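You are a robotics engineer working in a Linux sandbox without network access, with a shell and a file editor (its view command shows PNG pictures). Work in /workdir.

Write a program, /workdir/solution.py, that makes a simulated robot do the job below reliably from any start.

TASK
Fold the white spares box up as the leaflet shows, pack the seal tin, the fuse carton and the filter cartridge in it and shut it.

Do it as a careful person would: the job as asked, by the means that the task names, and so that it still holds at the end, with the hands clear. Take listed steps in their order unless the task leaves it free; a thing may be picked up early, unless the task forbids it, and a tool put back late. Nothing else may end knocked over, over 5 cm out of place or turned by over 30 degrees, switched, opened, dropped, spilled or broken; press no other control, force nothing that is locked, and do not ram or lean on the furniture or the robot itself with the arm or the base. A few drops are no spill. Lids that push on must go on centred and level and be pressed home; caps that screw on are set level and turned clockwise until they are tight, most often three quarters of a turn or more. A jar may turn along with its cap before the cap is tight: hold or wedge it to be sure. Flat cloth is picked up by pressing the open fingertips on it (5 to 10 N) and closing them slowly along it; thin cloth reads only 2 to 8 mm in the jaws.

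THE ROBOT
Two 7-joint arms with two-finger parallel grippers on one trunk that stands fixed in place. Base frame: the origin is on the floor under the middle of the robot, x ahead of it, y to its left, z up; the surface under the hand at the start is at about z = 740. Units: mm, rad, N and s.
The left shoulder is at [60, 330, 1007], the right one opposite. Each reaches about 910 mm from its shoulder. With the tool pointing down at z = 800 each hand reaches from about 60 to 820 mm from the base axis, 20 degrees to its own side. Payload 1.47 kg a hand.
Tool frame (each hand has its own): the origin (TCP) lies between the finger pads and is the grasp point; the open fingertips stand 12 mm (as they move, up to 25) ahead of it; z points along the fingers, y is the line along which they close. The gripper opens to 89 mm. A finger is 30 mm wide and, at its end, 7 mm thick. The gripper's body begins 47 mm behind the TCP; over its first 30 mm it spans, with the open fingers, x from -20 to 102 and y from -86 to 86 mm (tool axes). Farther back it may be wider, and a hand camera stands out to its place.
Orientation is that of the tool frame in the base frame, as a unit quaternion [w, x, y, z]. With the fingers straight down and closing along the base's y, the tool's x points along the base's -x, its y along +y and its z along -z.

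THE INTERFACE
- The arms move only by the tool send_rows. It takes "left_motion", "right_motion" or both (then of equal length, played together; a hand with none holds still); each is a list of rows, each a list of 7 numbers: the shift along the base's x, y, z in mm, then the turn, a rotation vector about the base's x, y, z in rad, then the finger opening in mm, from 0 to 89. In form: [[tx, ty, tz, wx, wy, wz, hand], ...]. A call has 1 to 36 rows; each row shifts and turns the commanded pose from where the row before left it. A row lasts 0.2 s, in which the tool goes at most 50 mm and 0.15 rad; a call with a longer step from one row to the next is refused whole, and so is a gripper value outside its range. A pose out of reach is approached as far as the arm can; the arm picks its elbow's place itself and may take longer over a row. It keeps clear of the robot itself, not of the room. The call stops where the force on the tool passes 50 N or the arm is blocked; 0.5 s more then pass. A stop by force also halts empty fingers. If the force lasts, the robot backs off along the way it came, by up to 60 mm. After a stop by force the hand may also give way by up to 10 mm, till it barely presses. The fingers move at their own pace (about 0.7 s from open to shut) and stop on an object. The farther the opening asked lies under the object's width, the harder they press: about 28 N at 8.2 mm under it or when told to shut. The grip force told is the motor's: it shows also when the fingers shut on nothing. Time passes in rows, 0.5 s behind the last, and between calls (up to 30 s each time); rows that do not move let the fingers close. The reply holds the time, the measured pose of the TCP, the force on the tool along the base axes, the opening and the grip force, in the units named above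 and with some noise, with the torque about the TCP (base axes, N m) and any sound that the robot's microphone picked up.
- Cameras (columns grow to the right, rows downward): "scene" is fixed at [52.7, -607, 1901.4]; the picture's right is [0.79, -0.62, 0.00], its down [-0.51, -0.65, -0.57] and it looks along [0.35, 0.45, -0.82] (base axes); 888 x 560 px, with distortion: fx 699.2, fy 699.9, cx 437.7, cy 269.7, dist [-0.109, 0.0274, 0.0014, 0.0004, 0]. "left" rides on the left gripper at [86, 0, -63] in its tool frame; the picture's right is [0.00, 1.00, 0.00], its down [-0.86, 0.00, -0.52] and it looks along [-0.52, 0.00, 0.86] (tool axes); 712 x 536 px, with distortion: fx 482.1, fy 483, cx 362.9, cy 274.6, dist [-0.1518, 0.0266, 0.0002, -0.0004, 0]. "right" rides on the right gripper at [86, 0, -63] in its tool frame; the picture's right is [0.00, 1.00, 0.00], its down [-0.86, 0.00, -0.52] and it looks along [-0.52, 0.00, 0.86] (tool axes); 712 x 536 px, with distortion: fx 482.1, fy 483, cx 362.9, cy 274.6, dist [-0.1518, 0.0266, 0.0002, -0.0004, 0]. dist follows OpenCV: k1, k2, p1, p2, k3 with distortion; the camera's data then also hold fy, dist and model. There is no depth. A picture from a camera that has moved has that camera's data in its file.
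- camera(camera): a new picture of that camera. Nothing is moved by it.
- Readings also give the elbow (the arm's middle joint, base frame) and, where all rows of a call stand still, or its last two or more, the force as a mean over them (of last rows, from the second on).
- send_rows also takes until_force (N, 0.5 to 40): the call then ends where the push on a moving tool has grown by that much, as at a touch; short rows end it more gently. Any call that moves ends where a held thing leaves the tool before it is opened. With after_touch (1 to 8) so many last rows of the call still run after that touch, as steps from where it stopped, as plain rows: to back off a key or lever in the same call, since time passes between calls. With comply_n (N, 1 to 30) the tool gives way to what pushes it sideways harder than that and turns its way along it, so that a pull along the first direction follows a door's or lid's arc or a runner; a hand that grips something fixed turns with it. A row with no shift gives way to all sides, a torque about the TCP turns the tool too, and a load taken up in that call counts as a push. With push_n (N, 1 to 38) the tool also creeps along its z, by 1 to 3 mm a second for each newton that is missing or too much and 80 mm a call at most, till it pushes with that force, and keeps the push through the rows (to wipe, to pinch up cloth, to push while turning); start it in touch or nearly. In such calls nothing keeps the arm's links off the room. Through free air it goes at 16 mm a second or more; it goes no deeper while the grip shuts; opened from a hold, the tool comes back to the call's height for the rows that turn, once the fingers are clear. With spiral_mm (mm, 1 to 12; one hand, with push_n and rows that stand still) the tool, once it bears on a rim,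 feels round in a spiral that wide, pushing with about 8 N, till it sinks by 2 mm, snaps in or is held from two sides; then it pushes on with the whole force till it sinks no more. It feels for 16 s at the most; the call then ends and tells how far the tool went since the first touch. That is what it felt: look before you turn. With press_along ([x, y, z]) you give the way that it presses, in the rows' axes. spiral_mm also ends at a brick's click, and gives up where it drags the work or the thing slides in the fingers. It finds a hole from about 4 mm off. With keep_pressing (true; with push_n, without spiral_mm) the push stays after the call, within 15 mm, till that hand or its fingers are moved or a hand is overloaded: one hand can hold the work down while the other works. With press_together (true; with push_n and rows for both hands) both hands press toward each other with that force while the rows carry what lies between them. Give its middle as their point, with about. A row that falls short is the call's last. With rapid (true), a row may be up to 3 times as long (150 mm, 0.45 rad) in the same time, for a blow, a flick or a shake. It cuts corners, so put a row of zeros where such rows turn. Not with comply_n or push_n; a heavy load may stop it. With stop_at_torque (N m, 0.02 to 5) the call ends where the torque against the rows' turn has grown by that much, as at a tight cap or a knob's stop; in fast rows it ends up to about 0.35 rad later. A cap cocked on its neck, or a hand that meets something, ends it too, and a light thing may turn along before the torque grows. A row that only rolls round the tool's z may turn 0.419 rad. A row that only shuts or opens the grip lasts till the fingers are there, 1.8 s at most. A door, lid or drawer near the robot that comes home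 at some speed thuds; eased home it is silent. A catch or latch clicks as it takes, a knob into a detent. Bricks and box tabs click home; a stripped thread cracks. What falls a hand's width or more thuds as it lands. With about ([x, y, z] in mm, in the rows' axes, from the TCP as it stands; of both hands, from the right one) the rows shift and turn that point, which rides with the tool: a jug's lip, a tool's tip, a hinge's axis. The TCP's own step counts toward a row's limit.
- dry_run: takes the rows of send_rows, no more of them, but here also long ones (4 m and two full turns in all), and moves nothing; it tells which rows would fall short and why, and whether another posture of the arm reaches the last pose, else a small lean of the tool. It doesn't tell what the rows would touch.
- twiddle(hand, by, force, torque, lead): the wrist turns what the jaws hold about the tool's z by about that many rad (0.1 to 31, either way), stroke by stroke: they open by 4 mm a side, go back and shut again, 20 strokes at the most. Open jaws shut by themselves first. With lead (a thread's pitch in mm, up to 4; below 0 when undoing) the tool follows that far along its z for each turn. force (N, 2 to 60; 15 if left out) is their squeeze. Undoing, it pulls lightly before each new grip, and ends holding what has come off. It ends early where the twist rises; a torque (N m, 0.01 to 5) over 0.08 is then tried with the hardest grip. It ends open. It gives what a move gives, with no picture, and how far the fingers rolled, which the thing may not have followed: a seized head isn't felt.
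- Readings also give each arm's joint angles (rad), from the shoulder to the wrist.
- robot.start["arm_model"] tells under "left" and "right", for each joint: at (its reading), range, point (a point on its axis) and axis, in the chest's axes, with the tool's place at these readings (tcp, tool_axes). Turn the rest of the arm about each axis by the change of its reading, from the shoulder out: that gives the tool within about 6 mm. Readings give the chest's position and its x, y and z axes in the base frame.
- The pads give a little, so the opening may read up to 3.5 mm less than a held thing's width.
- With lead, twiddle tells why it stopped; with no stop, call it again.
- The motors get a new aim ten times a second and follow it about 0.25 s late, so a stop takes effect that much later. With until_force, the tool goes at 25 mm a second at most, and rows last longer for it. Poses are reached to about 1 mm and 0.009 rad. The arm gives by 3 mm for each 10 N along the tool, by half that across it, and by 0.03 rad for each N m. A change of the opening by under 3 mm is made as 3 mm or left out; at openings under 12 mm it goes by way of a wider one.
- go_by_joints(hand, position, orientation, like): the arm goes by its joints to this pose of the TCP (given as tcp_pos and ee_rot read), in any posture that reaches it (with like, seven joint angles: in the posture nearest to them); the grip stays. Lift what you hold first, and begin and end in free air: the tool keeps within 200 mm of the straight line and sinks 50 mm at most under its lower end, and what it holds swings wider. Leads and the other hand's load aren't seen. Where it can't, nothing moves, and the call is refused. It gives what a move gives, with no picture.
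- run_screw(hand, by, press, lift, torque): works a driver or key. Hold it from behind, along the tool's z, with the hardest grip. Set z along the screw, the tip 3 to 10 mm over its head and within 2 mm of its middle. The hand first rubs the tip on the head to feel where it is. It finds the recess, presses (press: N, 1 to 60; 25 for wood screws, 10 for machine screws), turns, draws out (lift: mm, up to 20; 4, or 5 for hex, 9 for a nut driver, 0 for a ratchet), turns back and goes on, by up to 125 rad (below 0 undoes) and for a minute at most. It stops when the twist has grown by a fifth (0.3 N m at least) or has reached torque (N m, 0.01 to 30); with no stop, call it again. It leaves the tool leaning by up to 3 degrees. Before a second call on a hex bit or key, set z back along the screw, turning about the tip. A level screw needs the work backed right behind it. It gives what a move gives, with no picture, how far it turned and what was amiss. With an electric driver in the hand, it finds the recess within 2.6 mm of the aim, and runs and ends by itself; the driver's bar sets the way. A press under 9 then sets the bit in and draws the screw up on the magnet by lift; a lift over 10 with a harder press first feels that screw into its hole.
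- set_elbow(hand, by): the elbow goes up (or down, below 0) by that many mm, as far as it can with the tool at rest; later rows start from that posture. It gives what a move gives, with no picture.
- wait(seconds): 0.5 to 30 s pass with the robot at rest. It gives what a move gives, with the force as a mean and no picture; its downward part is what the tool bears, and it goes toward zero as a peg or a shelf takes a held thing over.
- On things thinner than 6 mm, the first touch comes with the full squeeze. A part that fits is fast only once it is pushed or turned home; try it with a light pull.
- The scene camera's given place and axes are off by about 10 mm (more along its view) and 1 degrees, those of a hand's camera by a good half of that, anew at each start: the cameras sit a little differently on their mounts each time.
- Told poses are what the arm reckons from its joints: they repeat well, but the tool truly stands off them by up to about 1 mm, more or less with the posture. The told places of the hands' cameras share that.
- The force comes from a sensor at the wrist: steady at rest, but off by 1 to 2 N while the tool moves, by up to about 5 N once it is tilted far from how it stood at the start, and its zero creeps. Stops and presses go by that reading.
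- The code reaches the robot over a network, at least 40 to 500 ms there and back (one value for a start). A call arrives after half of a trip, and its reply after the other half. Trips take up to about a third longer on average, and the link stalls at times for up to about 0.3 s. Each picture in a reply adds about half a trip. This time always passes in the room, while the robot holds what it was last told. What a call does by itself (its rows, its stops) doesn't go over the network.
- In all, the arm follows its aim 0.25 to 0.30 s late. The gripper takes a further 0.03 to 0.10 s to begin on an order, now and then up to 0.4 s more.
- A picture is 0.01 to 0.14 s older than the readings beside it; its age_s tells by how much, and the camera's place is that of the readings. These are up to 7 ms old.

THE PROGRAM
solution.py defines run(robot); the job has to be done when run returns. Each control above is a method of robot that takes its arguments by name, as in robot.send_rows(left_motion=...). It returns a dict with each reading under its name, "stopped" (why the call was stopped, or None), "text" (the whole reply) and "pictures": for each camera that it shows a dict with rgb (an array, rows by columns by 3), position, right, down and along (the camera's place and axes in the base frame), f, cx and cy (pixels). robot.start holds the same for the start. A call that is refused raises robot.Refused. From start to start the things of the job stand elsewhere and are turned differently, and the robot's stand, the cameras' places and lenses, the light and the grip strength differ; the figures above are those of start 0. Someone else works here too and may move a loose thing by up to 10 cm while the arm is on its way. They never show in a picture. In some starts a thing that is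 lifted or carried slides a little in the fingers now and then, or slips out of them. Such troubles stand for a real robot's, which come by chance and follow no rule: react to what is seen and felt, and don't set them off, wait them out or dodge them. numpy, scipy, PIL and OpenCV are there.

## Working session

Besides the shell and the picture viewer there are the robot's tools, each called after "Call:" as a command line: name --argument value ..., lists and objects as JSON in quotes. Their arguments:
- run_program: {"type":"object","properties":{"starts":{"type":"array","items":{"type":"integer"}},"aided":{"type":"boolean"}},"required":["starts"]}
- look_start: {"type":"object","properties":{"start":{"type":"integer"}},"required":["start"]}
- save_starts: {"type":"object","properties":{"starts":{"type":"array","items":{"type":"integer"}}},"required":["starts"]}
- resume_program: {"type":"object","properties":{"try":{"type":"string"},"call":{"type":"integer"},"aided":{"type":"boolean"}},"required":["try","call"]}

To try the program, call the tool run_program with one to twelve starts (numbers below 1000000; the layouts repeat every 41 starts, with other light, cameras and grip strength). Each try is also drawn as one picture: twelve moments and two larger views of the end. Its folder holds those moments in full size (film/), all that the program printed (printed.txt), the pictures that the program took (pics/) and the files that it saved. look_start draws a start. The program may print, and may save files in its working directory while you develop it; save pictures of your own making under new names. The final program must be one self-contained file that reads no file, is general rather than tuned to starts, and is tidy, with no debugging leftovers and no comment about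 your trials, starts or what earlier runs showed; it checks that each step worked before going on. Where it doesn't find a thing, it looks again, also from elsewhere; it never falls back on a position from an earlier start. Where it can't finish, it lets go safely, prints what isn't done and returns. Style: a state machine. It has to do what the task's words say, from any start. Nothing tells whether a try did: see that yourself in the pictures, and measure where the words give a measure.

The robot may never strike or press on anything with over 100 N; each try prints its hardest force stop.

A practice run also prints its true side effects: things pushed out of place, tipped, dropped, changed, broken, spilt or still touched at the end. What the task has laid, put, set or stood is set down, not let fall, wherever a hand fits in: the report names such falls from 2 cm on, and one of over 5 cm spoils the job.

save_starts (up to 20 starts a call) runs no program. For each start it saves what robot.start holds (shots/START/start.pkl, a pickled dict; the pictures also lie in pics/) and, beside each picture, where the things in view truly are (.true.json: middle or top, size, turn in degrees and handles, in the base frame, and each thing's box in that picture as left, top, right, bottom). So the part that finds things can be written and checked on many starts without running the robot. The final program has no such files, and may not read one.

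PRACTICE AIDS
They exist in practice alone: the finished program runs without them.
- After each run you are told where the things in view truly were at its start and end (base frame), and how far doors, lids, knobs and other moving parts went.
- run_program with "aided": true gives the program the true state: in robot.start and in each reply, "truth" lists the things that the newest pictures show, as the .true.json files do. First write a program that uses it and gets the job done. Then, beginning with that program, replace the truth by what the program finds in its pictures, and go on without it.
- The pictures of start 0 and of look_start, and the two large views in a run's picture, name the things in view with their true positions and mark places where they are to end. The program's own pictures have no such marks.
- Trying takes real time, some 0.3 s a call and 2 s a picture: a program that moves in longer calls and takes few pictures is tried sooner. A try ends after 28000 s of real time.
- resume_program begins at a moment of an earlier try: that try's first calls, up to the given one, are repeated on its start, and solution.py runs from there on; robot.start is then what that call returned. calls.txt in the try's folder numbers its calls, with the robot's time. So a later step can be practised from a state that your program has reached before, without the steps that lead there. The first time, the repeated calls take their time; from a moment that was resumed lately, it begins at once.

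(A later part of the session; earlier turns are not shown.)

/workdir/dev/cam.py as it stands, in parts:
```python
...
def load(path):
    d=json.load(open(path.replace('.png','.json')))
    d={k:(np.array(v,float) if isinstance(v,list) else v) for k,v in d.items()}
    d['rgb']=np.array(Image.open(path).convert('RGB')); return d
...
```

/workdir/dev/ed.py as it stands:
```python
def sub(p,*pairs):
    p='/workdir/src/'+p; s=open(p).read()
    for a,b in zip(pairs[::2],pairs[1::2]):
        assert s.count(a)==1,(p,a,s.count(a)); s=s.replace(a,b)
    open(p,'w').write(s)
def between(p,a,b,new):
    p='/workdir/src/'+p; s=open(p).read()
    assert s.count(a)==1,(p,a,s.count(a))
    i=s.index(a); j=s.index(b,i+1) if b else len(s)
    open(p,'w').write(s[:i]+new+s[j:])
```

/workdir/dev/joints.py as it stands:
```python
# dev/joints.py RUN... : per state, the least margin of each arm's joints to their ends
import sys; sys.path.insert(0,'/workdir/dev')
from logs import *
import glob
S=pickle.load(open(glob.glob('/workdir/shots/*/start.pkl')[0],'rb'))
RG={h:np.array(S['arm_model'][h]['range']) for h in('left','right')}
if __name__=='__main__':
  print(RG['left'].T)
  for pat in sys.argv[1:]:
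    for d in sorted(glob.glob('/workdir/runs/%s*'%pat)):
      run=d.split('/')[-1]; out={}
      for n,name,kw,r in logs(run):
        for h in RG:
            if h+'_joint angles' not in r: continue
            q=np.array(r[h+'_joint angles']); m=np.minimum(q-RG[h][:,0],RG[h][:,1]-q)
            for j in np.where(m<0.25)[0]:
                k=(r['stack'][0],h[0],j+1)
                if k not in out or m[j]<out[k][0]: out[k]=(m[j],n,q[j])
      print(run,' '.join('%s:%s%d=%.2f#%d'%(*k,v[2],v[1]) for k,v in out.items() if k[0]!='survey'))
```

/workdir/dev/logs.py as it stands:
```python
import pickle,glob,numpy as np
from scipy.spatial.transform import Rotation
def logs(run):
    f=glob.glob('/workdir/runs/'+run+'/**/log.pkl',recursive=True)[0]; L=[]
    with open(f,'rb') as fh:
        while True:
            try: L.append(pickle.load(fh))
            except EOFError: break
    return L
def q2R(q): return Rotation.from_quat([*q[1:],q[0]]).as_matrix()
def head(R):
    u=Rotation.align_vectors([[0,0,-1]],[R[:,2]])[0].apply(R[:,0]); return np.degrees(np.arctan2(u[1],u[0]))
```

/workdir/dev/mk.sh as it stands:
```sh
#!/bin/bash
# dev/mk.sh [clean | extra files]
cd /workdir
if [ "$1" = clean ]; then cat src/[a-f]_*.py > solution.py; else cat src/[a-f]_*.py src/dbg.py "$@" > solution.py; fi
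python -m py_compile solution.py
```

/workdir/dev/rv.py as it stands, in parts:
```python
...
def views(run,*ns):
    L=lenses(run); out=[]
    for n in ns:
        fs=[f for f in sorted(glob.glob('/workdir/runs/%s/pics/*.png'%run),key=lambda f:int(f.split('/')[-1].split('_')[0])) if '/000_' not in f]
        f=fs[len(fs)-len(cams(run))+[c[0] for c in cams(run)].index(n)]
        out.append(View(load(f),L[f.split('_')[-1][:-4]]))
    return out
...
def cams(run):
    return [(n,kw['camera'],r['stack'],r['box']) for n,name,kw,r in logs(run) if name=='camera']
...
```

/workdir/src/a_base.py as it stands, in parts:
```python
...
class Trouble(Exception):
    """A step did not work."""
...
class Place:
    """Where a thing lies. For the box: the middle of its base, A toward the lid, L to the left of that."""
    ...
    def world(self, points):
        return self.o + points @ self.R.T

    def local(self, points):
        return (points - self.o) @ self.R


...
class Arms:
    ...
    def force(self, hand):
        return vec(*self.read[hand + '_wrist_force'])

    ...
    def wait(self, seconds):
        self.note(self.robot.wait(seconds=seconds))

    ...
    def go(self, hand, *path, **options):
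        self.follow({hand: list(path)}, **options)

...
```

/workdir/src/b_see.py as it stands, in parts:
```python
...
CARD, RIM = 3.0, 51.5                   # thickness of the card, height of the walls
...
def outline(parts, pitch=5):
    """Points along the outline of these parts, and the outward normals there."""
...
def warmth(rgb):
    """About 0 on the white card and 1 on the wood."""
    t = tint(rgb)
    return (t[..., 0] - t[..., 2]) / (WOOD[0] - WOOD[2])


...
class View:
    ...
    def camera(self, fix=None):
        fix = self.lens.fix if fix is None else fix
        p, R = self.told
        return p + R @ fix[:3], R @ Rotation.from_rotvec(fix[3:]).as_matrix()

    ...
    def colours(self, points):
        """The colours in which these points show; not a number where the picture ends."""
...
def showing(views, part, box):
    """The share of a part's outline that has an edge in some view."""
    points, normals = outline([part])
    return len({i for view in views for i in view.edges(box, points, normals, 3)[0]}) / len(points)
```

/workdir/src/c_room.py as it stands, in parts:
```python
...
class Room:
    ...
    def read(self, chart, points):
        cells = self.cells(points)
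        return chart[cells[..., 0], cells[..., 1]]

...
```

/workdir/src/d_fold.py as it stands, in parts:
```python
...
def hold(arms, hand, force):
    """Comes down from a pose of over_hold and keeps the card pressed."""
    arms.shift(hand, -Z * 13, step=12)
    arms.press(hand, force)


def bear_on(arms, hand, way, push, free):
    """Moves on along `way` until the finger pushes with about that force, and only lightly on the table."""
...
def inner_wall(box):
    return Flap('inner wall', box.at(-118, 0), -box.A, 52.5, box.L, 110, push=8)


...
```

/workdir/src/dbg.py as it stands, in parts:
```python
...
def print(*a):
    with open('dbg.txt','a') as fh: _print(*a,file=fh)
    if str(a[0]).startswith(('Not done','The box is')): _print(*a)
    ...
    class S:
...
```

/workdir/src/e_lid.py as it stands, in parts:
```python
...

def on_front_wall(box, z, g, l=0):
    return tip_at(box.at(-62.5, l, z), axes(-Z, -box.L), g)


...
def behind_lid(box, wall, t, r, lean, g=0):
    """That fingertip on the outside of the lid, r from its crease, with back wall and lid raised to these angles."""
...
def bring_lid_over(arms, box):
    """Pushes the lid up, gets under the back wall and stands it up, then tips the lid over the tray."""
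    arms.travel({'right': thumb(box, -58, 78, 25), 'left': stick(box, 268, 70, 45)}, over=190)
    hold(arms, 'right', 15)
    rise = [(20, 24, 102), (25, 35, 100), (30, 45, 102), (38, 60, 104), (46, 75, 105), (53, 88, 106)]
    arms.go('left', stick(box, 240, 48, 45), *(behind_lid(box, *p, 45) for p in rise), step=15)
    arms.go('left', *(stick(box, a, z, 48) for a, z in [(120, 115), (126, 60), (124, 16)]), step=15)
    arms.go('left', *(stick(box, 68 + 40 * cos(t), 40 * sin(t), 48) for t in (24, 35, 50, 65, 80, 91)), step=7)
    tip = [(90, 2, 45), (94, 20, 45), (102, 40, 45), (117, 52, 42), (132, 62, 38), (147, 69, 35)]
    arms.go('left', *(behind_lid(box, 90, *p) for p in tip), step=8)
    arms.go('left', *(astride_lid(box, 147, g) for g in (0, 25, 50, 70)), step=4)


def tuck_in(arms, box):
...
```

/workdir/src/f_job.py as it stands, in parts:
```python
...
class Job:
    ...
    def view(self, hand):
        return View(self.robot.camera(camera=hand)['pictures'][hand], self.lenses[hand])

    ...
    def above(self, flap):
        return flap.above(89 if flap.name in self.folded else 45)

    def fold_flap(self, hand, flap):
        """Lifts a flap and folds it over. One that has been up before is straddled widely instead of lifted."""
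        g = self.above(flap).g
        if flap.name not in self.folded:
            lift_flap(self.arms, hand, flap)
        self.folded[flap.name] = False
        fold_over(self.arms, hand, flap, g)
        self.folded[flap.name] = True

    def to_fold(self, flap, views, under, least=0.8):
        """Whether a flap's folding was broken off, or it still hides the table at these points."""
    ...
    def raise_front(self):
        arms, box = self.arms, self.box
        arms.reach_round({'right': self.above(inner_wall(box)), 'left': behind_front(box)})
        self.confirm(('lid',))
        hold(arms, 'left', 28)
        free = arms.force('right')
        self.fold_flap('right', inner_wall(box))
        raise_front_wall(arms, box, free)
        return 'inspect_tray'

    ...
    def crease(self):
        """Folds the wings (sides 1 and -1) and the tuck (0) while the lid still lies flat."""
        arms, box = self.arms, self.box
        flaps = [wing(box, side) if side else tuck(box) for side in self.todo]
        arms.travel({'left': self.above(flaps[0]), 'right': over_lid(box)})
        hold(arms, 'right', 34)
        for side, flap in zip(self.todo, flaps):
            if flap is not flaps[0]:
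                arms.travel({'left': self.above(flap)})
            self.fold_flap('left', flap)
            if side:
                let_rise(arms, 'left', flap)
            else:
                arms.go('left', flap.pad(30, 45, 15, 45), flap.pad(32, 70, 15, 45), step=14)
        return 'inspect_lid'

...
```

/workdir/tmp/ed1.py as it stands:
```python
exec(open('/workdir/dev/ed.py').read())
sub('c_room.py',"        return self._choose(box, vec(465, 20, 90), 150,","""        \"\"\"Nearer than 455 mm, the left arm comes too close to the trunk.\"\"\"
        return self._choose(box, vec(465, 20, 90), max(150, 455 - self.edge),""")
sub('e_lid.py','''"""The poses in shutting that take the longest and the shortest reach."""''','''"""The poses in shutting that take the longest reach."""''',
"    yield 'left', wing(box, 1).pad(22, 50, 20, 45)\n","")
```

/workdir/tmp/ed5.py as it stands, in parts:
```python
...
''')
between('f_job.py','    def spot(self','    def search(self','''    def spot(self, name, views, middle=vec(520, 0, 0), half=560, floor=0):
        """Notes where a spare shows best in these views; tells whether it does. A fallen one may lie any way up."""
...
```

View /workdir/tmp/a.png

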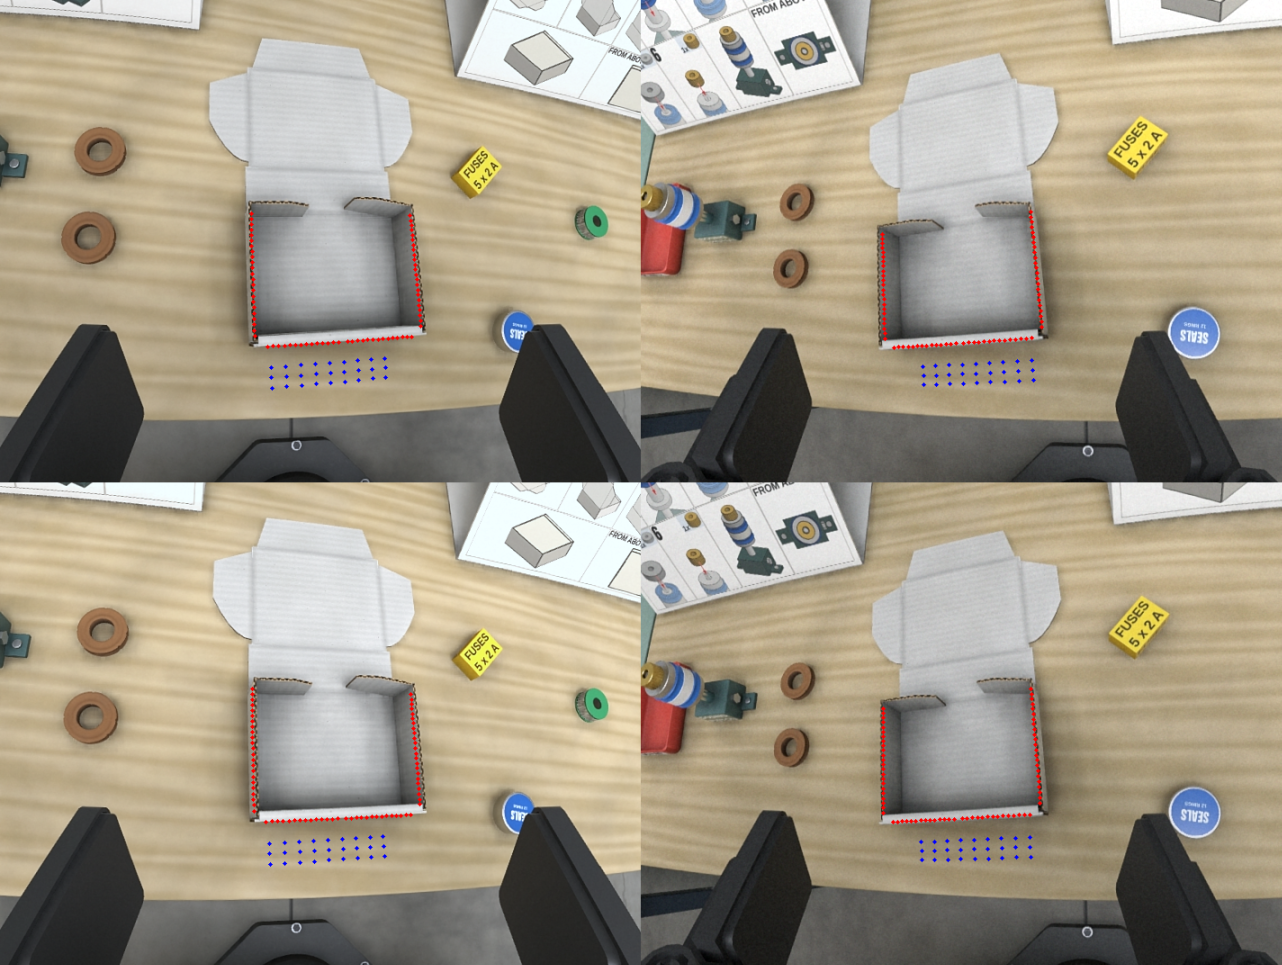

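```bash
cd /workdir; sed -n 120,200p src/b_see.py; cat > tmp/q3.py <<'E'
exec(open('/workdir/dev/rv.py').read())
for d in sorted(glob.glob('/workdir/runs/07[036]_*'))+['080_start14']:
    run=d.split('/')[-1]; C=cams(run); out=[]
    for (n1,c1,s1,_),(n2,c2,s2,_) in zip(C,C[1:]):
        if n2==n1+1 and 'locate' in s1 and 'locate' in s2:
            try: S=pickle.load(open([f for f in sorted(glob.glob('/workdir/runs/%s/state_*.pkl'%run)) if int(f[-7:-4])>=n2][0],'rb'))
            except Exception: continue
            vs=views(run,n1,n2); b=Place(*S['box'])
            out.append('%s%s%.0f'%({'inspect_tray':'t','inspect_lid':'l','inspect_shut':'s'}[s1[0]],'*' if 'click' in S.get('heard','') else '',100*showing(vs,'rim',b)))
    print(run,*out)
E
python tmp/q3.py
```

```text
            low, high = np.percentile(warm, [60, 85])
            lens.gain = np.exp(WOOD - np.median(tint(upper[(warm >= low) & (warm <= high)]), axis=0))
        self.rgb = np.maximum((rgb + 20) * lens.gain - 20, 0).astype(np.float32)

    def camera(self, fix=None):
        fix = self.lens.fix if fix is None else fix
        p, R = self.told
        return p + R @ fix[:3], R @ Rotation.from_rotvec(fix[3:]).as_matrix()

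    def sights(self, points):
        """The ways to these points, in the camera's axes."""
        p, R = self.camera()
        local = (points - p) @ R
        return local / np.maximum(local[..., 2:], 1e-3)

    def colours(self, points):
        """The colours in which these points show; not a number where the picture ends."""
        x, y, _ = np.moveaxis(np.clip(self.sights(points), -2, 2), -1, 0)
        k1, k2, p1, p2, k3 = self.dist
        r2 = x * x + y * y
        radial = 1 + r2 * (k1 + r2 * (k2 + r2 * k3))
        u = self.focal[0] * (x * radial + 2 * p1 * x * y + p2 * (r2 + 2 * x * x)) + self.centre[0]
        v = self.focal[1] * (y * radial + 2 * p2 * x * y + p1 * (r2 + 2 * y * y)) + self.centre[1]
        u[r2 > 1.7] = -9
        u, v = (w.reshape(len(w), -1).astype(np.float32) for w in (u, v))
        return cv2.remap(self.rgb, u, v, cv2.INTER_LINEAR, borderValue=(np.nan,) * 3).reshape(points.shape)

    def edges(self, box, points, normals, reach):
        """Which points of an outline have an edge from card to wood within `reach`, and the sights to it."""
        steps = np.arange(-reach - 3, reach + 3.1, 0.5)
        across = normals[:, None, None] * steps[:, None, None]
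        along = np.cross(Z, normals)[:, None, None] * np.arange(-2, 3)[:, None]
        rgb = self.colours(box.world(points[:, None, None] + across + along)).mean(axis=2)
        warm, blue = warmth(rgb), rgb[..., 2]
        drop = np.nan_to_num(-gaussian_filter1d(blue, 1.5, axis=1, order=1, truncate=2.7)[:, 6:-6])
        card = (warm[:, :-12] < 0.4) & (blue[:, :-12] > 0.4 * np.median(self.rgb[::8, ::8, 2]))
        best = np.argmax(drop * (card & (warm[:, 12:] > 0.55)), axis=1)
        facing = np.sum((box.local(self.camera()[0]) - points) * normals, axis=1) > 0
        found = np.flatnonzero((best > 0) & (best < drop.shape[1] - 1) & ~(facing & (points[:, 2] > CARD)))
        before, peak, after = (drop[found, best[found] + i] for i in (-1, 0, 1))
        between = np.clip((before - after) / (2 * (before - 2 * peak + after) - 1e-9), -1, 1)
        offset = steps[6:][best[found]] + 0.5 * between
        return found, self.sights(box.world(points[found] + normals[found] * offset[:, None]))

    def spares(self, spare, middle, half, floor=0):
        """All patches near `middle` that have this spare's colour and shape, as (misfit, place)."""
        pitch = 1 if half < 200 else 2
        level = grid(vec(*middle[:2], TABLE + floor + 20), half, pitch)
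        red, _, blue = np.moveaxis(tint(self.colours(level)), -1, 0)
        mask = spare.colour(red, blue).astype(np.uint8)
        for operation, size in ((cv2.MORPH_CLOSE, 3), (cv2.MORPH_OPEN, 3)):
            mask = cv2.morphologyEx(mask, operation, np.ones((size, size), np.uint8))
        eye, ways = self.camera()[0], circle(1)
        for contour in cv2.findContours(mask, cv2.RETR_EXTERNAL, cv2.CHAIN_APPROX_SIMPLE)[0]:
            if not 700 < cv2.contourArea(cv2.convexHull(contour)) * pitch ** 2 < 4500:
                continue
            rim = level[contour[:, 0, 1], contour[:, 0, 0]]
            extent, centre = (rim @ ways.T).max(axis=0) + pitch / 2, rim.mean(axis=0)
            for deg in [0] if spare.round else range(0, 180, 2):
                rays = Place(*centre[:2], deg).world(spare.face) + Z * floor - eye
                gap = extent - ((eye + rays * (centre[2] - eye[2]) / rays[:, 2:]) @ ways.T).max(axis=0)
                shift = 2 * gap @ ways / len(ways)
                yield np.sqrt(np.mean((gap - ways @ shift) ** 2)), Place(*(centre + shift)[:2], deg)


def bare(views, points):
    """The share of these points behind which some view shows the table."""
    return np.mean(np.any([wooden(view.colours(points)) for view in views], axis=0))


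def coloured(views, spare, points):
    """The largest share of these points that a view shows in this spare's colour."""
    return max(np.mean(spare.colour(*tint(view.colours(points))[:, ::2].T)) for view in views)


def shifted(view, parts, box):
    """Whether the table shows, from above and clear of the side walls, where these parts are thought to lie."""
    points, normals = outline(parts)
    inside = points - normals * 7
    rays = box.local(view.camera()[0]) - inside
    a, l, _ = abs(inside + rays * RIM / rays[:, 2:]).T
070_start12 t0 t0 t0 t0 t0 t0
070_start13 t0 t0 t0 t0 t0 t0 t0 t31 t31 t*100 l*100 l*100 l*100 s*99 s*100
070_start16 t0 t0 t0 t0 t24 t27 t*99 l*100 l*100 s*99 s*100 s*100 s*100 s*100
070_start20 t0 t0 t0 t3 t0 t0 t0 t0 t0 t0 t0 t12 t9 t9 t5 t*100 l*99 l*100 l*99 l*100
070_start22 t0 t0 t0 t0 t0 t0 t19 t23 t*100 l*100 l*100 l*100 l*100 s*77
070_start3 t0 t0 t0 t3 t0 t0 t1 t0 t0 t0 t0 t0 t0
073_start0 t0 t19 t19 t*100 l*100 l*100 s*100
073_start1 t0 t0 t0 t0 t28 t0 t24 t26
073_start12 t0 t0 t0 t30 t30 t*81 l*100 l*100 l*100 s*97 s*100 s*99 s*97 s*97 s*99
073_start20 t0 t4 t0 t0 t3 t0 t0 t0 t0 t8 t9 t*100 l*100 l*100 s*100 s*100
073_start3 t0 t0 t0 t4 t4 t0 t0 t0 t0 t0 t0 t19 t24 t*72 l*100 l*100 s*70
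073_start9 t0 t0 t0 t26 t19 t*70 l*100 l*100 s*100
076_start10 t0 t0 t22 t24 t*100 l*99 l*100 s*100
076_start11 t0 t0 t0 t18 t20 t*100 l*99 l*99 s*100
076_start12 t0 t0 t0 t0 t0 t0 t14 t19 t*100 l*99 l*100 s*100
076_start14 t0 t0 t16 t22 t0 t0 t9 t11
076_start15 t0 t0 t27 t30 t*97 l*100 l*100 l*100 l*100 l*100 l*100
076_start6 t0 t0 t0 t0 t12 t*72 l*99 l*99 s*100
076_start7 t0 t0 t0 t19 t19 t*100 l*100 l*100 s*99 s*100
076_start8 t0 t0 t0 t0 t26 t28 t*100 t*100 l*100 l*100 s*100
080_start14 t9 t7 t23 t*61 t*72 l*100 l*99 s*100 s*100 s*99 s*97
```

```bash
cd /workdir; sed -n 200,252p src/b_see.py; python - <<'E'
exec(open('/workdir/dev/ed.py').read())
sub('b_see.py','''    def edges(self, box, points, normals, reach):''','''    def against_table(self, box, points, normals):
        """Which points of an outline have the table behind them, rather than the wall that they are the top of."""
        return (np.sum((box.local(self.camera()[0]) - points) * normals, axis=1) <= 0) | (points[:, 2] <= CARD)

    def edges(self, box, points, normals, reach):''',
'''        facing = np.sum((box.local(self.camera()[0]) - points) * normals, axis=1) > 0
        found = np.flatnonzero((best > 0) & (best < drop.shape[1] - 1) & ~(facing & (points[:, 2] > CARD)))
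''','''        found = np.flatnonzero((best > 0) & (best < drop.shape[1] - 1) & self.against_table(box, points, normals))
''',
'''    """The share of a part's outline that has an edge in some view."""
    points, normals = outline([part])
    return len({i for view in views for i in view.edges(box, points, normals, 3)[0]}) / len(points)
''','''    """The share of a part's outline that has an edge in some view, of what could have one."""
    points, normals = outline([part])
    could = np.any([view.against_table(box, points, normals) for view in views], axis=0).sum()
    return len({i for view in views for i in view.edges(box, points, normals, 3)[0]}) / max(could, len(points) / 2)
''')
sub('f_job.py','''        """Lifts a flap and folds it over. One that has been up before is straddled widely instead of lifted."""
        g = self.above(flap).g
''','''        """Folds a flap over, and gives the force without load. One that has been up before is straddled, not lifted."""
        g, free = self.above(flap).g, self.arms.force(hand)
''','''        self.folded[flap.name] = True
''','''        self.folded[flap.name] = True
        return free
''','''        free = arms.force('right')
        self.fold_flap('right', inner_wall(box))
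''','''        free = self.fold_flap('right', inner_wall(box))
''','''            self.fold_flap('left', flap)
            if side:
''','''            free = self.fold_flap('left', flap)
            if side:
                bear_on(arms, 'left', -Z, 7.5, free)    # so much sets the wing a little inward, clear of the side wall
''')
sub('e_lid.py','''    arms.go('left', *(behind_lid(box, 90, *p) for p in tip), step=8)
''','''    arms.go('left', *(behind_lid(box, 90, *p) for p in tip), step=8)
    if np.linalg.norm(arms.force('left') - free) > 11:
        raise Trouble('the lid is caught on something')
''','''    hold(arms, 'right', 15)
    rise =''','''    hold(arms, 'right', 15)
    free = arms.force('left')
    rise =''')
E
for r in runs/07[036]_*; do python dev/log.py $(basename $r) 1 999 | grep "close_lid.bring_lid_over" | sed -n '4p;9p' | cut -c1-90; done; python dev/res.py 080_start14 149 crease "job.todo=[1,-1,0]"; python tmp/q3.py | tail -14
```

```text
    a, l, _ = abs(inside + rays * RIM / rays[:, 2:]).T
    clear = (rays[:, 2] > np.linalg.norm(rays, axis=1) * cos(55)) & ((a > 135) | (l < 65))
    return np.sum(wooden(view.colours(box.world(inside))) & clear) > 7


def match_box(views, parts, middle, half, turns):
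    """The place where card inside the outline and wood outside it fit best, to some 5 mm."""
    pitch, margin = 4, 300
    points, normals = outline(parts)
    level = grid(middle + Z * points[0, 2], half + margin, pitch)
    wood = sum(np.nan_to_num(warmth(view.colours(level)).clip(0, 1) - 0.5) for view in views).astype(np.float32)
    best = -np.inf, None
    for deg in turns:
        stamp = np.zeros((2 * margin // pitch + 1,) * 2, np.float32)
        for depth in (-12, -8, -4, 4, 8, 12):
            cells = np.rint(((points + normals * depth) @ turn(Z, deg).T + margin) / pitch).astype(int)
            np.add.at(stamp, (cells[:, 0], cells[:, 1]), np.sign(depth))
        _, score, _, (col, row) = cv2.minMaxLoc(cv2.matchTemplate(wood, stamp, cv2.TM_CCORR))
        if score > best[0]:
            best = score, Place(middle[0] - half + row * pitch, middle[1] - half + col * pitch, wrap(deg))
    return best[1]


def fit_box(views, parts, box, reaches=(10, 5, 3), lenses=()):
    """Fits the place, and the mounts of `lenses`, to the edges of these parts."""
    points, normals = outline(parts)

    def misfits(x):
        fixes = {lens: x[3 + 6 * i:9 + 6 * i] for i, lens in enumerate(lenses)}
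        gaps = []
        for view, (found, sights) in zip(views, edges):
            p, R = view.camera(fixes.get(view.lens))
            rays = sights @ R.T
            hits = p + rays * (TABLE + points[found, 2:] - p[2]) / rays[:, 2:]
            gaps.append(np.sum((Place(*x[:3]).local(hits) - points[found]) * normals[found], axis=1))
        return np.concatenate(gaps)

    x = np.concatenate([[*box.o[:2], box.deg], *(lens.fix for lens in lenses)])
    prior = np.concatenate([x[:3], np.zeros(len(x) - 3)])
    spread = np.concatenate([[30, 30, 10], *([3, 3, 5, 0.007, 0.007, 0.007] for _ in lenses)])
    for reach in reaches:
        edges = [view.edges(Place(*x[:3]), points, normals, reach) for view in views]
        x = least_squares(lambda x: np.concatenate([misfits(x), (x - prior) / spread]), x, x_scale=spread,
                          loss='soft_l1', f_scale=0.7).x
        for i, lens in enumerate(lenses):
            lens.fix = x[3 + 6 * i:9 + 6 * i]
    return Place(x[0], x[1], wrap(x[2]))


def showing(views, part, box):
    """The share of a part's outline that has an edge in some view."""
    points, normals = outline([part])
    return len({i for view in views for i in view.edges(box, points, normals, 3)[0]}) / len(points)
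433 t854 close_lid.bring_lid_over |l 72,-0,36 f=2,1,0 w0.0   | BW=84 LBE=89 lid=30 RBE=89 
335 t651 close_lid.bring_lid_over |l 29,-6,98 f=27,2,19 w0.0   | BW=91 FW=91 IW=96 LBE=108
372 t721 close_lid.bring_lid_over |l 30,-8,97 f=27,2,17 w0.0   | BW=91 FW=91 IW=95 LBE=113
391 t747 close_lid.bring_lid_over |l 15,-0,88 f=2,-2,-0 w0.0   | lid=57 LF=49 RFE=90 tin@4
255 t564 close_lid.bring_lid_over |l 15,-0,88 f=1,-2,2 w0.0   | lid=57 LF=51 @460,24,91 ca
304 t566 close_lid.bring_lid_over |l 26,-6,92 f=27,4,18 w0.0   | BW=91 LBE=100 LFE=91 LLW=
342 t636 close_lid.bring_lid_over |l 25,-4,95 f=22,5,15 w0.0   | BW=91 LFE=91 lid=41 LF=64
402 t746 close_lid.bring_lid_over |l 72,-1,34 f=3,-0,-1 w0.0   | BW=88 LBE=89 LFE=91 lid=2
417 t831 close_lid.bring_lid_over |l 15,1,87 f=2,-1,1 w0.0   | BW=90 LBE=90 lid=55 LF=47 @
293 t626 close_lid.bring_lid_over |l 14,-0,88 f=1,0,2 w0.0   | BW=90 LBE=90 lid=54 cart@51
273 t553 close_lid.bring_lid_over |l 14,-1,88 f=1,2,1 w0.0   | BW=90 LBE=90 lid=55 @468,20
296 t586 close_lid.bring_lid_over |l 14,1,88 f=1,0,2 w0.0   | BW=90 LBE=90 LFE=90 lid=57 L
344 t639 close_lid.bring_lid_over |l 15,-0,86 f=2,1,1 w0.0   | BW=90 LFE=90 lid=59 LF=49 t
305 t564 close_lid.bring_lid_over |l 14,1,88 f=1,-0,0 w0.0   | BW=90 LBE=90 LFE=90 lid=57 
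305 t573 close_lid.bring_lid_over |l 72,1,37 f=4,3,4 w0.0   | BW=82 LBE=89 lid=25 RBE=89 @
323 t631 close_lid.bring_lid_over |l 15,0,87 f=1,-1,0 w0.0   | BW=90 LFE=90 lid=58 LF=50 t
073_start1 t0 t0 t0 t0 t28 t0 t24 t26
073_start12 t0 t0 t0 t30 t30 t*81 l*100 l*100 l*100 s*97 s*100 s*99 s*97 s*97 s*99
073_start20 t0 t4 t0 t0 t3 t0 t0 t0 t0 t8 t9 t*100 l*100 l*100 s*100 s*100
073_start3 t0 t0 t0 t4 t4 t0 t0 t0 t0 t0 t0 t19 t24 t*72 l*100 l*100 s*70
073_start9 t0 t0 t0 t26 t19 t*70 l*100 l*100 s*100
076_start10 t0 t0 t22 t24 t*100 l*99 l*100 s*100
076_start11 t0 t0 t0 t18 t20 t*100 l*99 l*99 s*100
076_start12 t0 t0 t0 t0 t0 t0 t14 t19 t*100 l*99 l*100 s*100
076_start14 t0 t0 t16 t22 t0 t0 t9 t11
076_start15 t0 t0 t27 t30 t*97 l*100 l*100 l*100 l*100 l*100 l*100
076_start6 t0 t0 t0 t0 t12 t*72 l*99 l*99 s*100
076_start7 t0 t0 t0 t19 t19 t*100 l*100 l*100 s*99 s*100
076_start8 t0 t0 t0 t0 t26 t28 t*100 t*100 l*100 l*100 s*100
080_start14 t9 t7 t23 t*61 t*72 l*100 l*99 s*100 s*100 s*99 s*97
```

```bash
cd /workdir; head -4 dev/rv.py; cat > tmp/q4.py <<'E'
exec(open('/workdir/dev/rv.py').read())
P,N=outline(['rim'])
for run,n in (('080_start14',73),('073_start9',177),('076_start6',185),('073_start3',0)):
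    C=cams(run); prs=[(a[0],b[0]) for a,b in zip(C,C[1:]) if b[0]==a[0]+1 and 'locate' in a[2] and 'locate' in b[2]]
    for n1,n2 in prs:
        S=pickle.load(open([f for f in sorted(glob.glob('/workdir/runs/%s/state_*.pkl'%run)) if int(f[-7:-4])>=n2][0],'rb'))
        if 'click' not in S['heard']: continue
        vs=views(run,n1,n2); b=Place(*S['box'])
        if showing(vs,'rim',b)>0.9: continue
        for v in vs:
            f=np.zeros(len(P),bool); f[v.edges(b,P,N,3)[0]]=1; c=v.against_table(b,P,N)
            s=''
            for nm,m in(('front',N[:,0]<-.9),('L',N[:,1]>.9),('R',N[:,1]<-.9)):
                s+=' %s %d/%d/%d'%(nm,f[m].sum(),c[m].sum(),m.sum())
                if c[m].sum() and f[m].sum()<c[m].sum()*.7:
                    rgb=np.array([v.colours(b.world(P[m]+N[m]*d)).mean(0) for d in range(-6,7,2)]); s+=' warm%s blue%s med%.0f'%(warmth(rgb).round(2),rgb[:,2].round(),np.median(v.rgb[::8,::8,2]))
            print(run,n2,b.local(v.camera()[0]).round(),s)
E
python tmp/q4.py
```

```text
# helpers to replay a run's pictures
import sys,pickle; sys.path.insert(0,'/workdir/dev')
from data import *
exec(''.join(open(f).read() for f in sorted(glob.glob('/workdir/src/[a-f]_*.py'))))
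080_start14 73 [-59. 117. 435.]  front 28/28/28 L 0/0/23 R 16/23/23 warm[0.06 0.05 0.05 0.08 0.48 1.26 0.88] blue[104. 108. 111. 113. 102.  68. 128.] med139
080_start14 73 [ -77. -127.  454.]  front 0/0/28 L 1/23/23 warm[0.04 0.06 0.05 0.05 0.09 0.5  1.28] blue[ 92.  94.  97. 101. 103.  96.  61.] med139 R 0/0/23
080_start14 99 [-67. 116. 435.]  front 28/28/28 L 0/0/23 R 2/23/23 warm[0.06 0.06 0.05 0.05 0.17 0.78 1.07] blue[111. 115. 118. 122. 122.  91.  99.] med150
080_start14 99 [ -82. -127.  455.]  front 0/0/28 L 23/23/23 R 0/0/23
073_start9 185 [-64. 123. 452.]  front 28/28/28 L 0/0/23 R 1/23/23 warm[0.07 0.07 0.06 0.08 0.26 0.95 0.97] blue[ 87.  90.  92.  94.  93.  68. 103.] med132
073_start9 185 [ -58. -119.  444.]  front 28/28/28 L 23/23/23 R 0/0/23
076_start6 193 [-74. 121. 431.]  front 0/0/28 L 0/0/23 R 2/23/23 warm[0.05 0.04 0.04 0.05 0.26 0.98 1.06] blue[109. 110. 115. 120. 116.  79. 112.] med149
076_start6 193 [ -67. -123.  446.]  front 28/28/28 L 23/23/23 R 0/0/23
073_start3 310 [-78. 125. 452.]  front 0/0/28 L 0/0/23 R 23/23/23
073_start3 310 [ -59. -120.  446.]  front 28/28/28 L 2/23/23 warm[0.08 0.06 0.08 0.08 0.14 0.67 1.21] blue[ 93.  96.  99. 102. 103.  80.  68.] med119 R 0/0/23
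073_start3 437 [ 68.  -1. 450.]  front 28/28/28 L 23/23/23 R 0/23/23 warm[-0.06 -0.01  0.6   1.19  1.05  1.07  1.05] blue[227. 122.  66.  73.  92.  96. 104.] med149
073_start3 437 [-188.    6.  446.]  front 0/0/28 L 23/23/23 R 1/23/23 warm[-0.03 -0.01  0.16  0.86  1.18  1.05  1.09] blue[209. 197.  65.  71.  72.  92.  92.] med132
```

```bash
cd /workdir; sed -i 's/for i in view.edges(box, points, normals, 3)\[0\]/for i in view.edges(box, points, normals, 5)[0]/' src/b_see.py; python tmp/q3.py | tail -17; python dev/res.py 080_start14 149 crease "job.todo=[1,-1,0]"
```

```text
070_start22 t0 t0 t0 t0 t0 t0 t15 t20 t*100 l*100 l*100 l*100 l*100 s*100
070_start3 t0 t0 t0 t3 t0 t0 t1 t0 t0 t0 t0 t0 t0
073_start0 t0 t19 t19 t*100 l*100 l*100 s*100
073_start1 t0 t0 t0 t0 t28 t0 t24 t27
073_start12 t0 t0 t0 t26 t30 t*100 l*100 l*100 l*100 s*100 s*100 s*100 s*99 s*100 s*100
073_start20 t0 t4 t4 t0 t3 t0 t0 t0 t0 t9 t15 t*100 l*99 l*97 s*100 s*100
073_start3 t0 t0 t0 t4 t4 t0 t0 t0 t0 t0 t0 t23 t23 t*99 l*100 l*100 s*100
073_start9 t0 t0 t0 t22 t19 t*100 l*100 l*100 s*100
076_start10 t0 t0 t20 t22 t*100 l*99 l*100 s*100
076_start11 t0 t0 t0 t18 t23 t*100 l*100 l*99 s*100
076_start12 t0 t0 t0 t0 t0 t0 t16 t22 t*100 l*99 l*99 s*100
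076_start14 t0 t0 t18 t22 t0 t0 t11 t11
076_start15 t0 t0 t26 t27 t*100 l*100 l*100 l*100 l*100 l*100 l*100
076_start6 t0 t0 t0 t0 t20 t*100 l*100 l*100 s*100
076_start7 t0 t0 t0 t12 t15 t*100 l*100 l*100 s*100 s*100
076_start8 t0 t0 t0 t0 t24 t30 t*100 t*100 l*100 l*100 s*100
080_start14 t16 t15 t22 t*91 t*100 l*100 l*99 s*100 s*100 s*100 s*100
```

Call:
resume_program --try "080_start14" --call 310 --aided true

```text
start 14: the program ran to its end; ended at 733 s after 84 calls; force stops 0; side effects: none; picture: runs/084_start14/film.png
truly, at the start (base frame, mm): white spares box middle [530.0, 95.0, 741.0], turned -65.0 degrees; seal tin middle [486.0, -126.0, 750.0], turned 81.0 degrees; white spares box inside top [532.0, 95.0, 743.0], turned -65.0 degrees; fuse carton middle [680.0, -90.0, 750.0], turned -43.0 degrees; filter cartridge middle [630.0, -275.0, 750.0], turned 164.0 degrees; white spares box left front ear middle [401.0, 152.0, 741.0], turned to -0.0 degrees (shut 90.0, open 0.0); white spares box left side middle [485.0, 192.0, 741.0], turned to -0.0 degrees (shut 90.0, open 0.0); white spares box front wall middle [447.0, 55.0, 741.0], turned to -0.0 degrees (shut 90.0, open 0.0); white spares box wall top middle [421.0, 43.0, 741.0], turned to -0.0 degrees (shut 90.0, open 0.0); white spares box left back ear middle [568.0, 230.0, 741.0], turned to 0.0 degrees (shut 90.0, open 0.0); white spares box inner wall middle [395.0, 31.0, 741.0], turned to -0.0 degrees (shut 90.0, open 0.0); white spares box right front ear middle [492.0, -42.0, 741.0], turned to -0.0 degrees (shut 90.0, open 0.0); white spares box back wall middle [614.0, 134.0, 741.0], turned to -0.0 degrees (shut 90.0, open 0.0); worn seal middle [572.0, 338.0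, 745.0], turned 90.0 degrees; white spares box left lid wing middle [654.0, 259.0, 741.0], turned to 0.0 degrees (shut 90.0, open 0.0); white spares box right side middle [576.0, -2.0, 741.0], turned to -0.0 degrees (shut 90.0, open 0.0)
truly, at the end (base frame, mm): white spares box middle [561.0, -8.0, 741.0], turned 0.0 degrees; knurled piston nut middle [642.0, 463.0, 872.0], turned -90.0 degrees; follower plate middle [642.0, 463.0, 858.0], turned 90.0 degrees; grease tub middle [382.0, -570.0, 764.0], turned -90.0 degrees; new seal middle [642.0, 463.0, 847.0], turned 90.0 degrees; guide ring middle [642.0, 463.0, 834.0], turned 90.0 degrees; new seal middle [642.0, 463.0, 820.0], turned 90.0 degrees; worn seal middle [572.0, 338.0, 745.0], turned 90.0 degrees
truly, parts that move: white spares box left front ear turns from 90 (shut) to 0 (open) degrees: -0 at the start, -0 to 91 on the way, 89.6 at the end; white spares box left side turns from 90 (shut) to 0 (open) degrees: -0 at the start, -0 to 92 on the way, 91.1 at the end; white spares box front wall turns from 90 (shut) to 0 (open) degrees: -0 at the start, -0 to 90.7 on the way, 89.7 at the end; white spares box wall top turns from 90 (shut) to 0 (open) degrees: -0 at the start, -0 to 82.7 on the way, 75.7 at the end; white spares box left back ear turns from 90 (shut) to 0 (open) degrees: 0 at the start, 0 to 109.5 on the way, 89.5 at the end; white spares box inner wall turns from 90 (shut) to 0 (open) degrees: -0 at the start, -0 to 130.4 on the way, 104.6 at the end; white spares box right front ear turns from 90 (shut) to 0 (open) degrees: -0 at the start, -0 to 91 on the way, 89.6 at the end; white spares box back wall turns from 90 (shut) to 0 (open) degrees: -0 at the start, -0.8 to 90.5 on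 the way, 87.5 at the end
The box is folded, packed and shut.
```

```bash
cd /workdir; cut -c1-150 runs/084_start14/dbg.txt; python dev/log.py 084_start14 1 40 | grep "crease.bear_on\|let_rise" | cut -c1-130; python dev/log.py 084_start14 40 84 | grep "swing\|bring\|tuck_in\|press_lid" | cut -c1-150; python dev/res.py 076_start15 267 inspect_lid "job.folded['left wing']=False"
```

```text
crease #34 t639  IW=100 LBE=89 LLW=92 LS=91 LF=50 RBE=81 RLW=95 RS=89 WT=79 @558,-9,90
inspect_lid #41 t649 err 1,2,-0.0 FW=90 LFE=90 RFE=90
raise_lid #51 t670  BW=19 IW=104 LLW=90 WT=74 @558,-7,90
close_lid #60 t696  BW=90 LBE=90 lid=57 LF=47 RBE=90 @561,-7,90
tuck_lid #72 t717  BW=88 IW=105 lid=92 LF=86 RLW=94 WT=76 @561,-8,90
inspect_shut #79 t727 err -2,-0,-0.0 
The box is folded, packed and shut.
14 t595 crease.let_rise |l 191,75,55 f=0,-0,0 w44.8   | LLW=92
26 t618 crease.let_rise |l 190,-74,54 f=-0,-0,-0 w45.1   | RLW=95
45 t658 raise_lid.swing_lid |l 174,75,22 f=-0,0,0 w30.4   | 
46 t660 raise_lid.swing_lid |l 175,75,22 f=0,1,0 w3.2   | LLW=90 @559,-7,90 tin@525,-18,13 cart@559,28,13
47 t665 raise_lid.swing_lid |l 154,75,69 f=1,2,1 w2.9   | BW=27 IW=104 WT=76 cart@595,-22,13
48 t666 raise_lid.swing_lid |l 153,75,69 f=0,-1,1 w30.1   | BW=19 @558,-7,90 cart@558,28,13 cart@594,-21,13
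49 t668 raise_lid.swing_lid |l 172,75,126 f=-0,-0,-0 w30.1   | tin@525,-19,13
52 t674 bring_lid_over.travel |l 273,-0,66 f=0,-0,-0 w0.0 |r -72,-1,72 f=1,-0,-0 w38.4   | 
56 t682 close_lid.bring_lid_over |l 106,-0,145 f=1,0,3 w0.0   | lid=45 @561,-13,90 tin@527,-25,13 cart@561,22,13 cart@596,-27,13
57 t685 close_lid.bring_lid_over |l 128,-0,10 f=0,0,0 w0.0   | BW=27 lid=37 RBE=82 tin@527,-24,13
58 t688 close_lid.bring_lid_over |l 72,-0,37 f=3,2,3 w0.0   | BW=81 lid=30 RBE=89
59 t693 close_lid.bring_lid_over |l 15,-0,87 f=1,-0,2 w0.0   | BW=90 LBE=90 lid=57 LF=49 @561,-7,90 tin@527,-19,13 cart@560,27,14 cart@596,-21,13
60 t696 close_lid.bring_lid_over |l 45,1,65 f=0,-0,2 w70.4   | LF=47 RBE=90 cart@560,27,13
61 t697 tuck_in.release |r -85,-0,57 f=1,-0,-0 w38.4   | 
62 t699 tuck_lid.tuck_in |r -127,-0,112 f=1,-0,-0 w38.4   | 
63 t700 tuck_lid.tuck_in |l 40,-0,58 f=1,-1,2 w70.4   | lid=64 @561,-9,90 tin@527,-21,13 cart@561,25,13 cart@597,-23,13
64 t703 tuck_lid.tuck_in |r -64,-0,77 f=-4,-0,1 w38.4   | BW=85 lid=72 LF=92 RBE=89 @561,-6,90 tin@527,-18,13 cart@561,28,13 cart@597,-21,13
65 t705 tuck_lid.tuck_in |l 41,-2,46 f=4,1,5 w70.4 |r -67,-1,57 f=-2,-0,-0 w38.4   | BW=86 lid=81 LF=94 @561,-5,90 tin@528,-17,13 cart@561,30,13 cart@
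66 t707 tuck_lid.tuck_in |r -95,-1,97 f=1,-0,0 w38.4   | RLW=94 @561,-8,90 tin@527,-19,13 cart@561,28,13 cart@597,-22,13
67 t708 tuck_lid.press_lid |l 37,-1,37 f=1,0,4 w70.1   | BW=87 lid=89 LF=90 RBE=90 cart@561,27,13
68 t710 tuck_lid.press_lid |r -58,-0,72 f=1,-0,0 w38.4   | lid=90 LF=89
69 t712 press_lid.lower |r -57,-1,55 f=-1,3,11 w39.0   | BW=88 IW=105 lid=92 LF=86 WT=76
70 t714 press_lid.shift |l 68,-1,65 f=-0,-0,1 w69.1   | 
71 t715 press_lid.shift |r -58,-0,58 f=1,-0,-0 w38.4   | 
72 t717 tuck_lid.press_lid |l 109,-0,195 f=-1,-0,0 w69.1 |r -98,0,188 f=0,0,-0 w38.4   | 
```

```bash
cd /workdir; python dev/log.py 084_start14 1 27 | cut -c1-110 | sed -n '1p;10,15p;22,27p'
```

```text
1 t570 crease.travel |l 190,107,61 f=0,-0,0 w44.5 |r 136,1,24 f=0,0,0 w55.0   | IW=100 LBE=90 LS=91 RBE=81 RS=
10 t586 fold_flap.fold_over |l 191,102,7 f=0,0,-0 w44.5   | LLW=14
11 t589 fold_flap.fold_over |l 190,42,27 f=-0,3,1 w14.4   | LLW=138
12 t592 fold_flap.fold_over |l 191,31,10 f=1,1,2 w14.1   | LLW=171 tin@524,-20,13
13 t593 bear_on.shift |l 191,30,9 f=1,3,7 w14.1   | LLW=172
14 t595 crease.let_rise |l 191,75,55 f=0,-0,0 w44.8   | LLW=92
15 t597 crease.travel |l 192,-107,62 f=-0,-0,-0 w44.8   | 
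22 t612 fold_flap.fold_over |l 190,-42,27 f=-0,-3,1 w14.7   | RLW=140
23 t615 fold_flap.fold_over |l 190,-31,10 f=-0,-2,4 w14.4   | RLW=172
24 t615 bear_on.shift |l 190,-31,10 f=0,-3,5 w14.4   | 
25 t616 bear_on.shift |l 190,-32,9 f=0,-1,6 w14.1   | 
26 t618 crease.let_rise |l 190,-74,54 f=-0,-0,-0 w45.1   | RLW=95
27 t622 crease.travel |l 267,1,61 f=0,-0,-0 w45.1   | 
```

```bash
cd /workdir; python - <<'E'
exec(open('/workdir/dev/ed.py').read())
sub('f_job.py','''                bear_on(arms, 'left', -Z, 7.5, free)    # so much sets the wing a little inward, clear of the side wall
''','''                set_wing(arms, free)
''')
sub('e_lid.py','''def on_front_wall(''','''def set_wing(arms, free):
    """Presses a folded wing flat for a moment, so that it comes to lean inward and passes inside the side wall."""
    bear_on(arms, 'left', -Z, 7.5, free)
    arms.wait(1.5)


def on_front_wall(''')
E
python dev/res.py 076_start15 267 inspect_lid "job.folded['left wing']=False"
```

```text
(no output)
```

Call:
resume_program --try "076_start15" --call 267 --aided true

```text
start 15: the program ran to its end; ended at 751 s after 87 calls; force stops 0; side effects: none; picture: runs/085_start15/film.png
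truly, at the start (base frame, mm): white spares box middle [441.0, 52.0, 741.0], turned -100.0 degrees; seal tin middle [482.0, -196.0, 750.0], turned 169.0 degrees; white spares box inside top [443.0, 51.0, 743.0], turned -100.0 degrees; fuse carton middle [320.0, -130.0, 750.0], turned 36.0 degrees; filter cartridge middle [574.0, -186.0, 750.0], turned 169.0 degrees; white spares box left side middle [461.0, 157.0, 741.0], turned to -0.0 degrees (shut 90.0, open 0.0); white spares box left front ear middle [370.0, 174.0, 741.0], turned to -0.0 degrees (shut 90.0, open 0.0); knurled piston nut middle [492.0, 413.0, 872.0], turned -90.0 degrees; follower plate middle [492.0, 413.0, 858.0], turned 90.0 degrees; white spares box left back ear middle [551.0, 140.0, 741.0], turned to 0.0 degrees (shut 90.0, open 0.0); white spares box front wall middle [350.0, 68.0, 741.0], turned to -0.0 degrees (shut 90.0, open 0.0); worn seal middle [422.0, 288.0, 745.0], turned 90.0 degrees; new seal middle [492.0, 413.0, 847.0], turned 90.0 degrees; white spares box wall top middle [322.0, 74.0, 741.0], turned to -0.0 degrees (shut 90.0, open 0.0); worn seal middle [512.0, 288.0, 745.0], turned 90.0 degrees; guide ring middle [492.0, 413.0, 834.0], turned 90.0 degrees
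truly, at the end (base frame, mm): white spares box middle [469.0, -48.0, 741.0], turned -1.0 degrees; white spares box inside top [469.0, -46.0, 743.0], turned -1.0 degrees; knurled piston nut middle [492.0, 413.0, 872.0], turned -90.0 degrees; follower plate middle [492.0, 413.0, 858.0], turned 90.0 degrees; new seal middle [492.0, 413.0, 847.0], turned 90.0 degrees; guide ring middle [492.0, 413.0, 834.0], turned 90.0 degrees; new seal middle [492.0, 413.0, 820.0], turned 90.0 degrees; worn seal middle [422.0, 288.0, 745.0], turned 90.0 degrees; scrap tray middle [492.0, 553.0, 754.0], turned -90.0 degrees; worn seal middle [512.0, 288.0, 745.0], turned 90.0 degrees; grease tub middle [232.0, -620.0, 764.0], turned -90.0 degrees
truly, parts that move: white spares box left side turns from 90 (shut) to 0 (open) degrees: -0 at the start, -0.1 to 145.1 on the way, 89.2 at the end; white spares box left front ear turns from 90 (shut) to 0 (open) degrees: -0 at the start, -22.2 to 155.9 on the way, 89.6 at the end; white spares box left back ear turns from 90 (shut) to 0 (open) degrees: 0 at the start, -22.2 to 154.7 on the way, 89.5 at the end; white spares box front wall turns from 90 (shut) to 0 (open) degrees: -0 at the start, -0.1 to 90.5 on the way, 89.6 at the end; white spares box wall top turns from 90 (shut) to 0 (open) degrees: -0 at the start, -0 to 92.8 on the way, 81 at the end; white spares box right side turns from 90 (shut) to 0 (open) degrees: -0 at the start, -0 to 146.8 on the way, 89.2 at the end; white spares box right back ear turns from 90 (shut) to 0 (open) degrees: 0 at the start, -26.9 to 153.1 on the way, 89.4 at the end; white spares box back wall turns from 90 (shut) to 0 (open) degrees: -0 at the start, -0.3 to 90.5 on the way, 87.5 at the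 end
The box is folded, packed and shut.
```

```bash
cd /workdir; cut -c1-150 runs/085_start15/dbg.txt; python dev/joints.py 085 084 | tail -2; dev/mk.sh
```

```text
inspect_lid #5 t559 err 1,3,0.3 FW=90 IW=97 LBE=82 LFE=90 LLW=60 LS=89 RFE=90 RS=89 WT=82 @466,-50,89
crease #36 t635  LLW=101 LF=47 RBE=80 RLW=100 @467,-50,89
inspect_lid #43 t652 err 1,3,0.5 
raise_lid #53 t677  BW=18 IW=100 LLW=90 lid=4 RBE=81 WT=79 @468,-47,89
close_lid #62 t705  BW=90 LBE=90 lid=57 RBE=90 WT=80 @469,-46,89
tuck_lid #75 t732  BW=88 IW=99 lid=92 LF=86 RBE=89 RLW=98 WT=81 @469,-48,89
inspect_shut #82 t742 err 1,2,0.2 
The box is folded, packed and shut.
085_start15 inspect_shut:l4=2.91#81 back_off:l4=2.91#83
084_start14 
```

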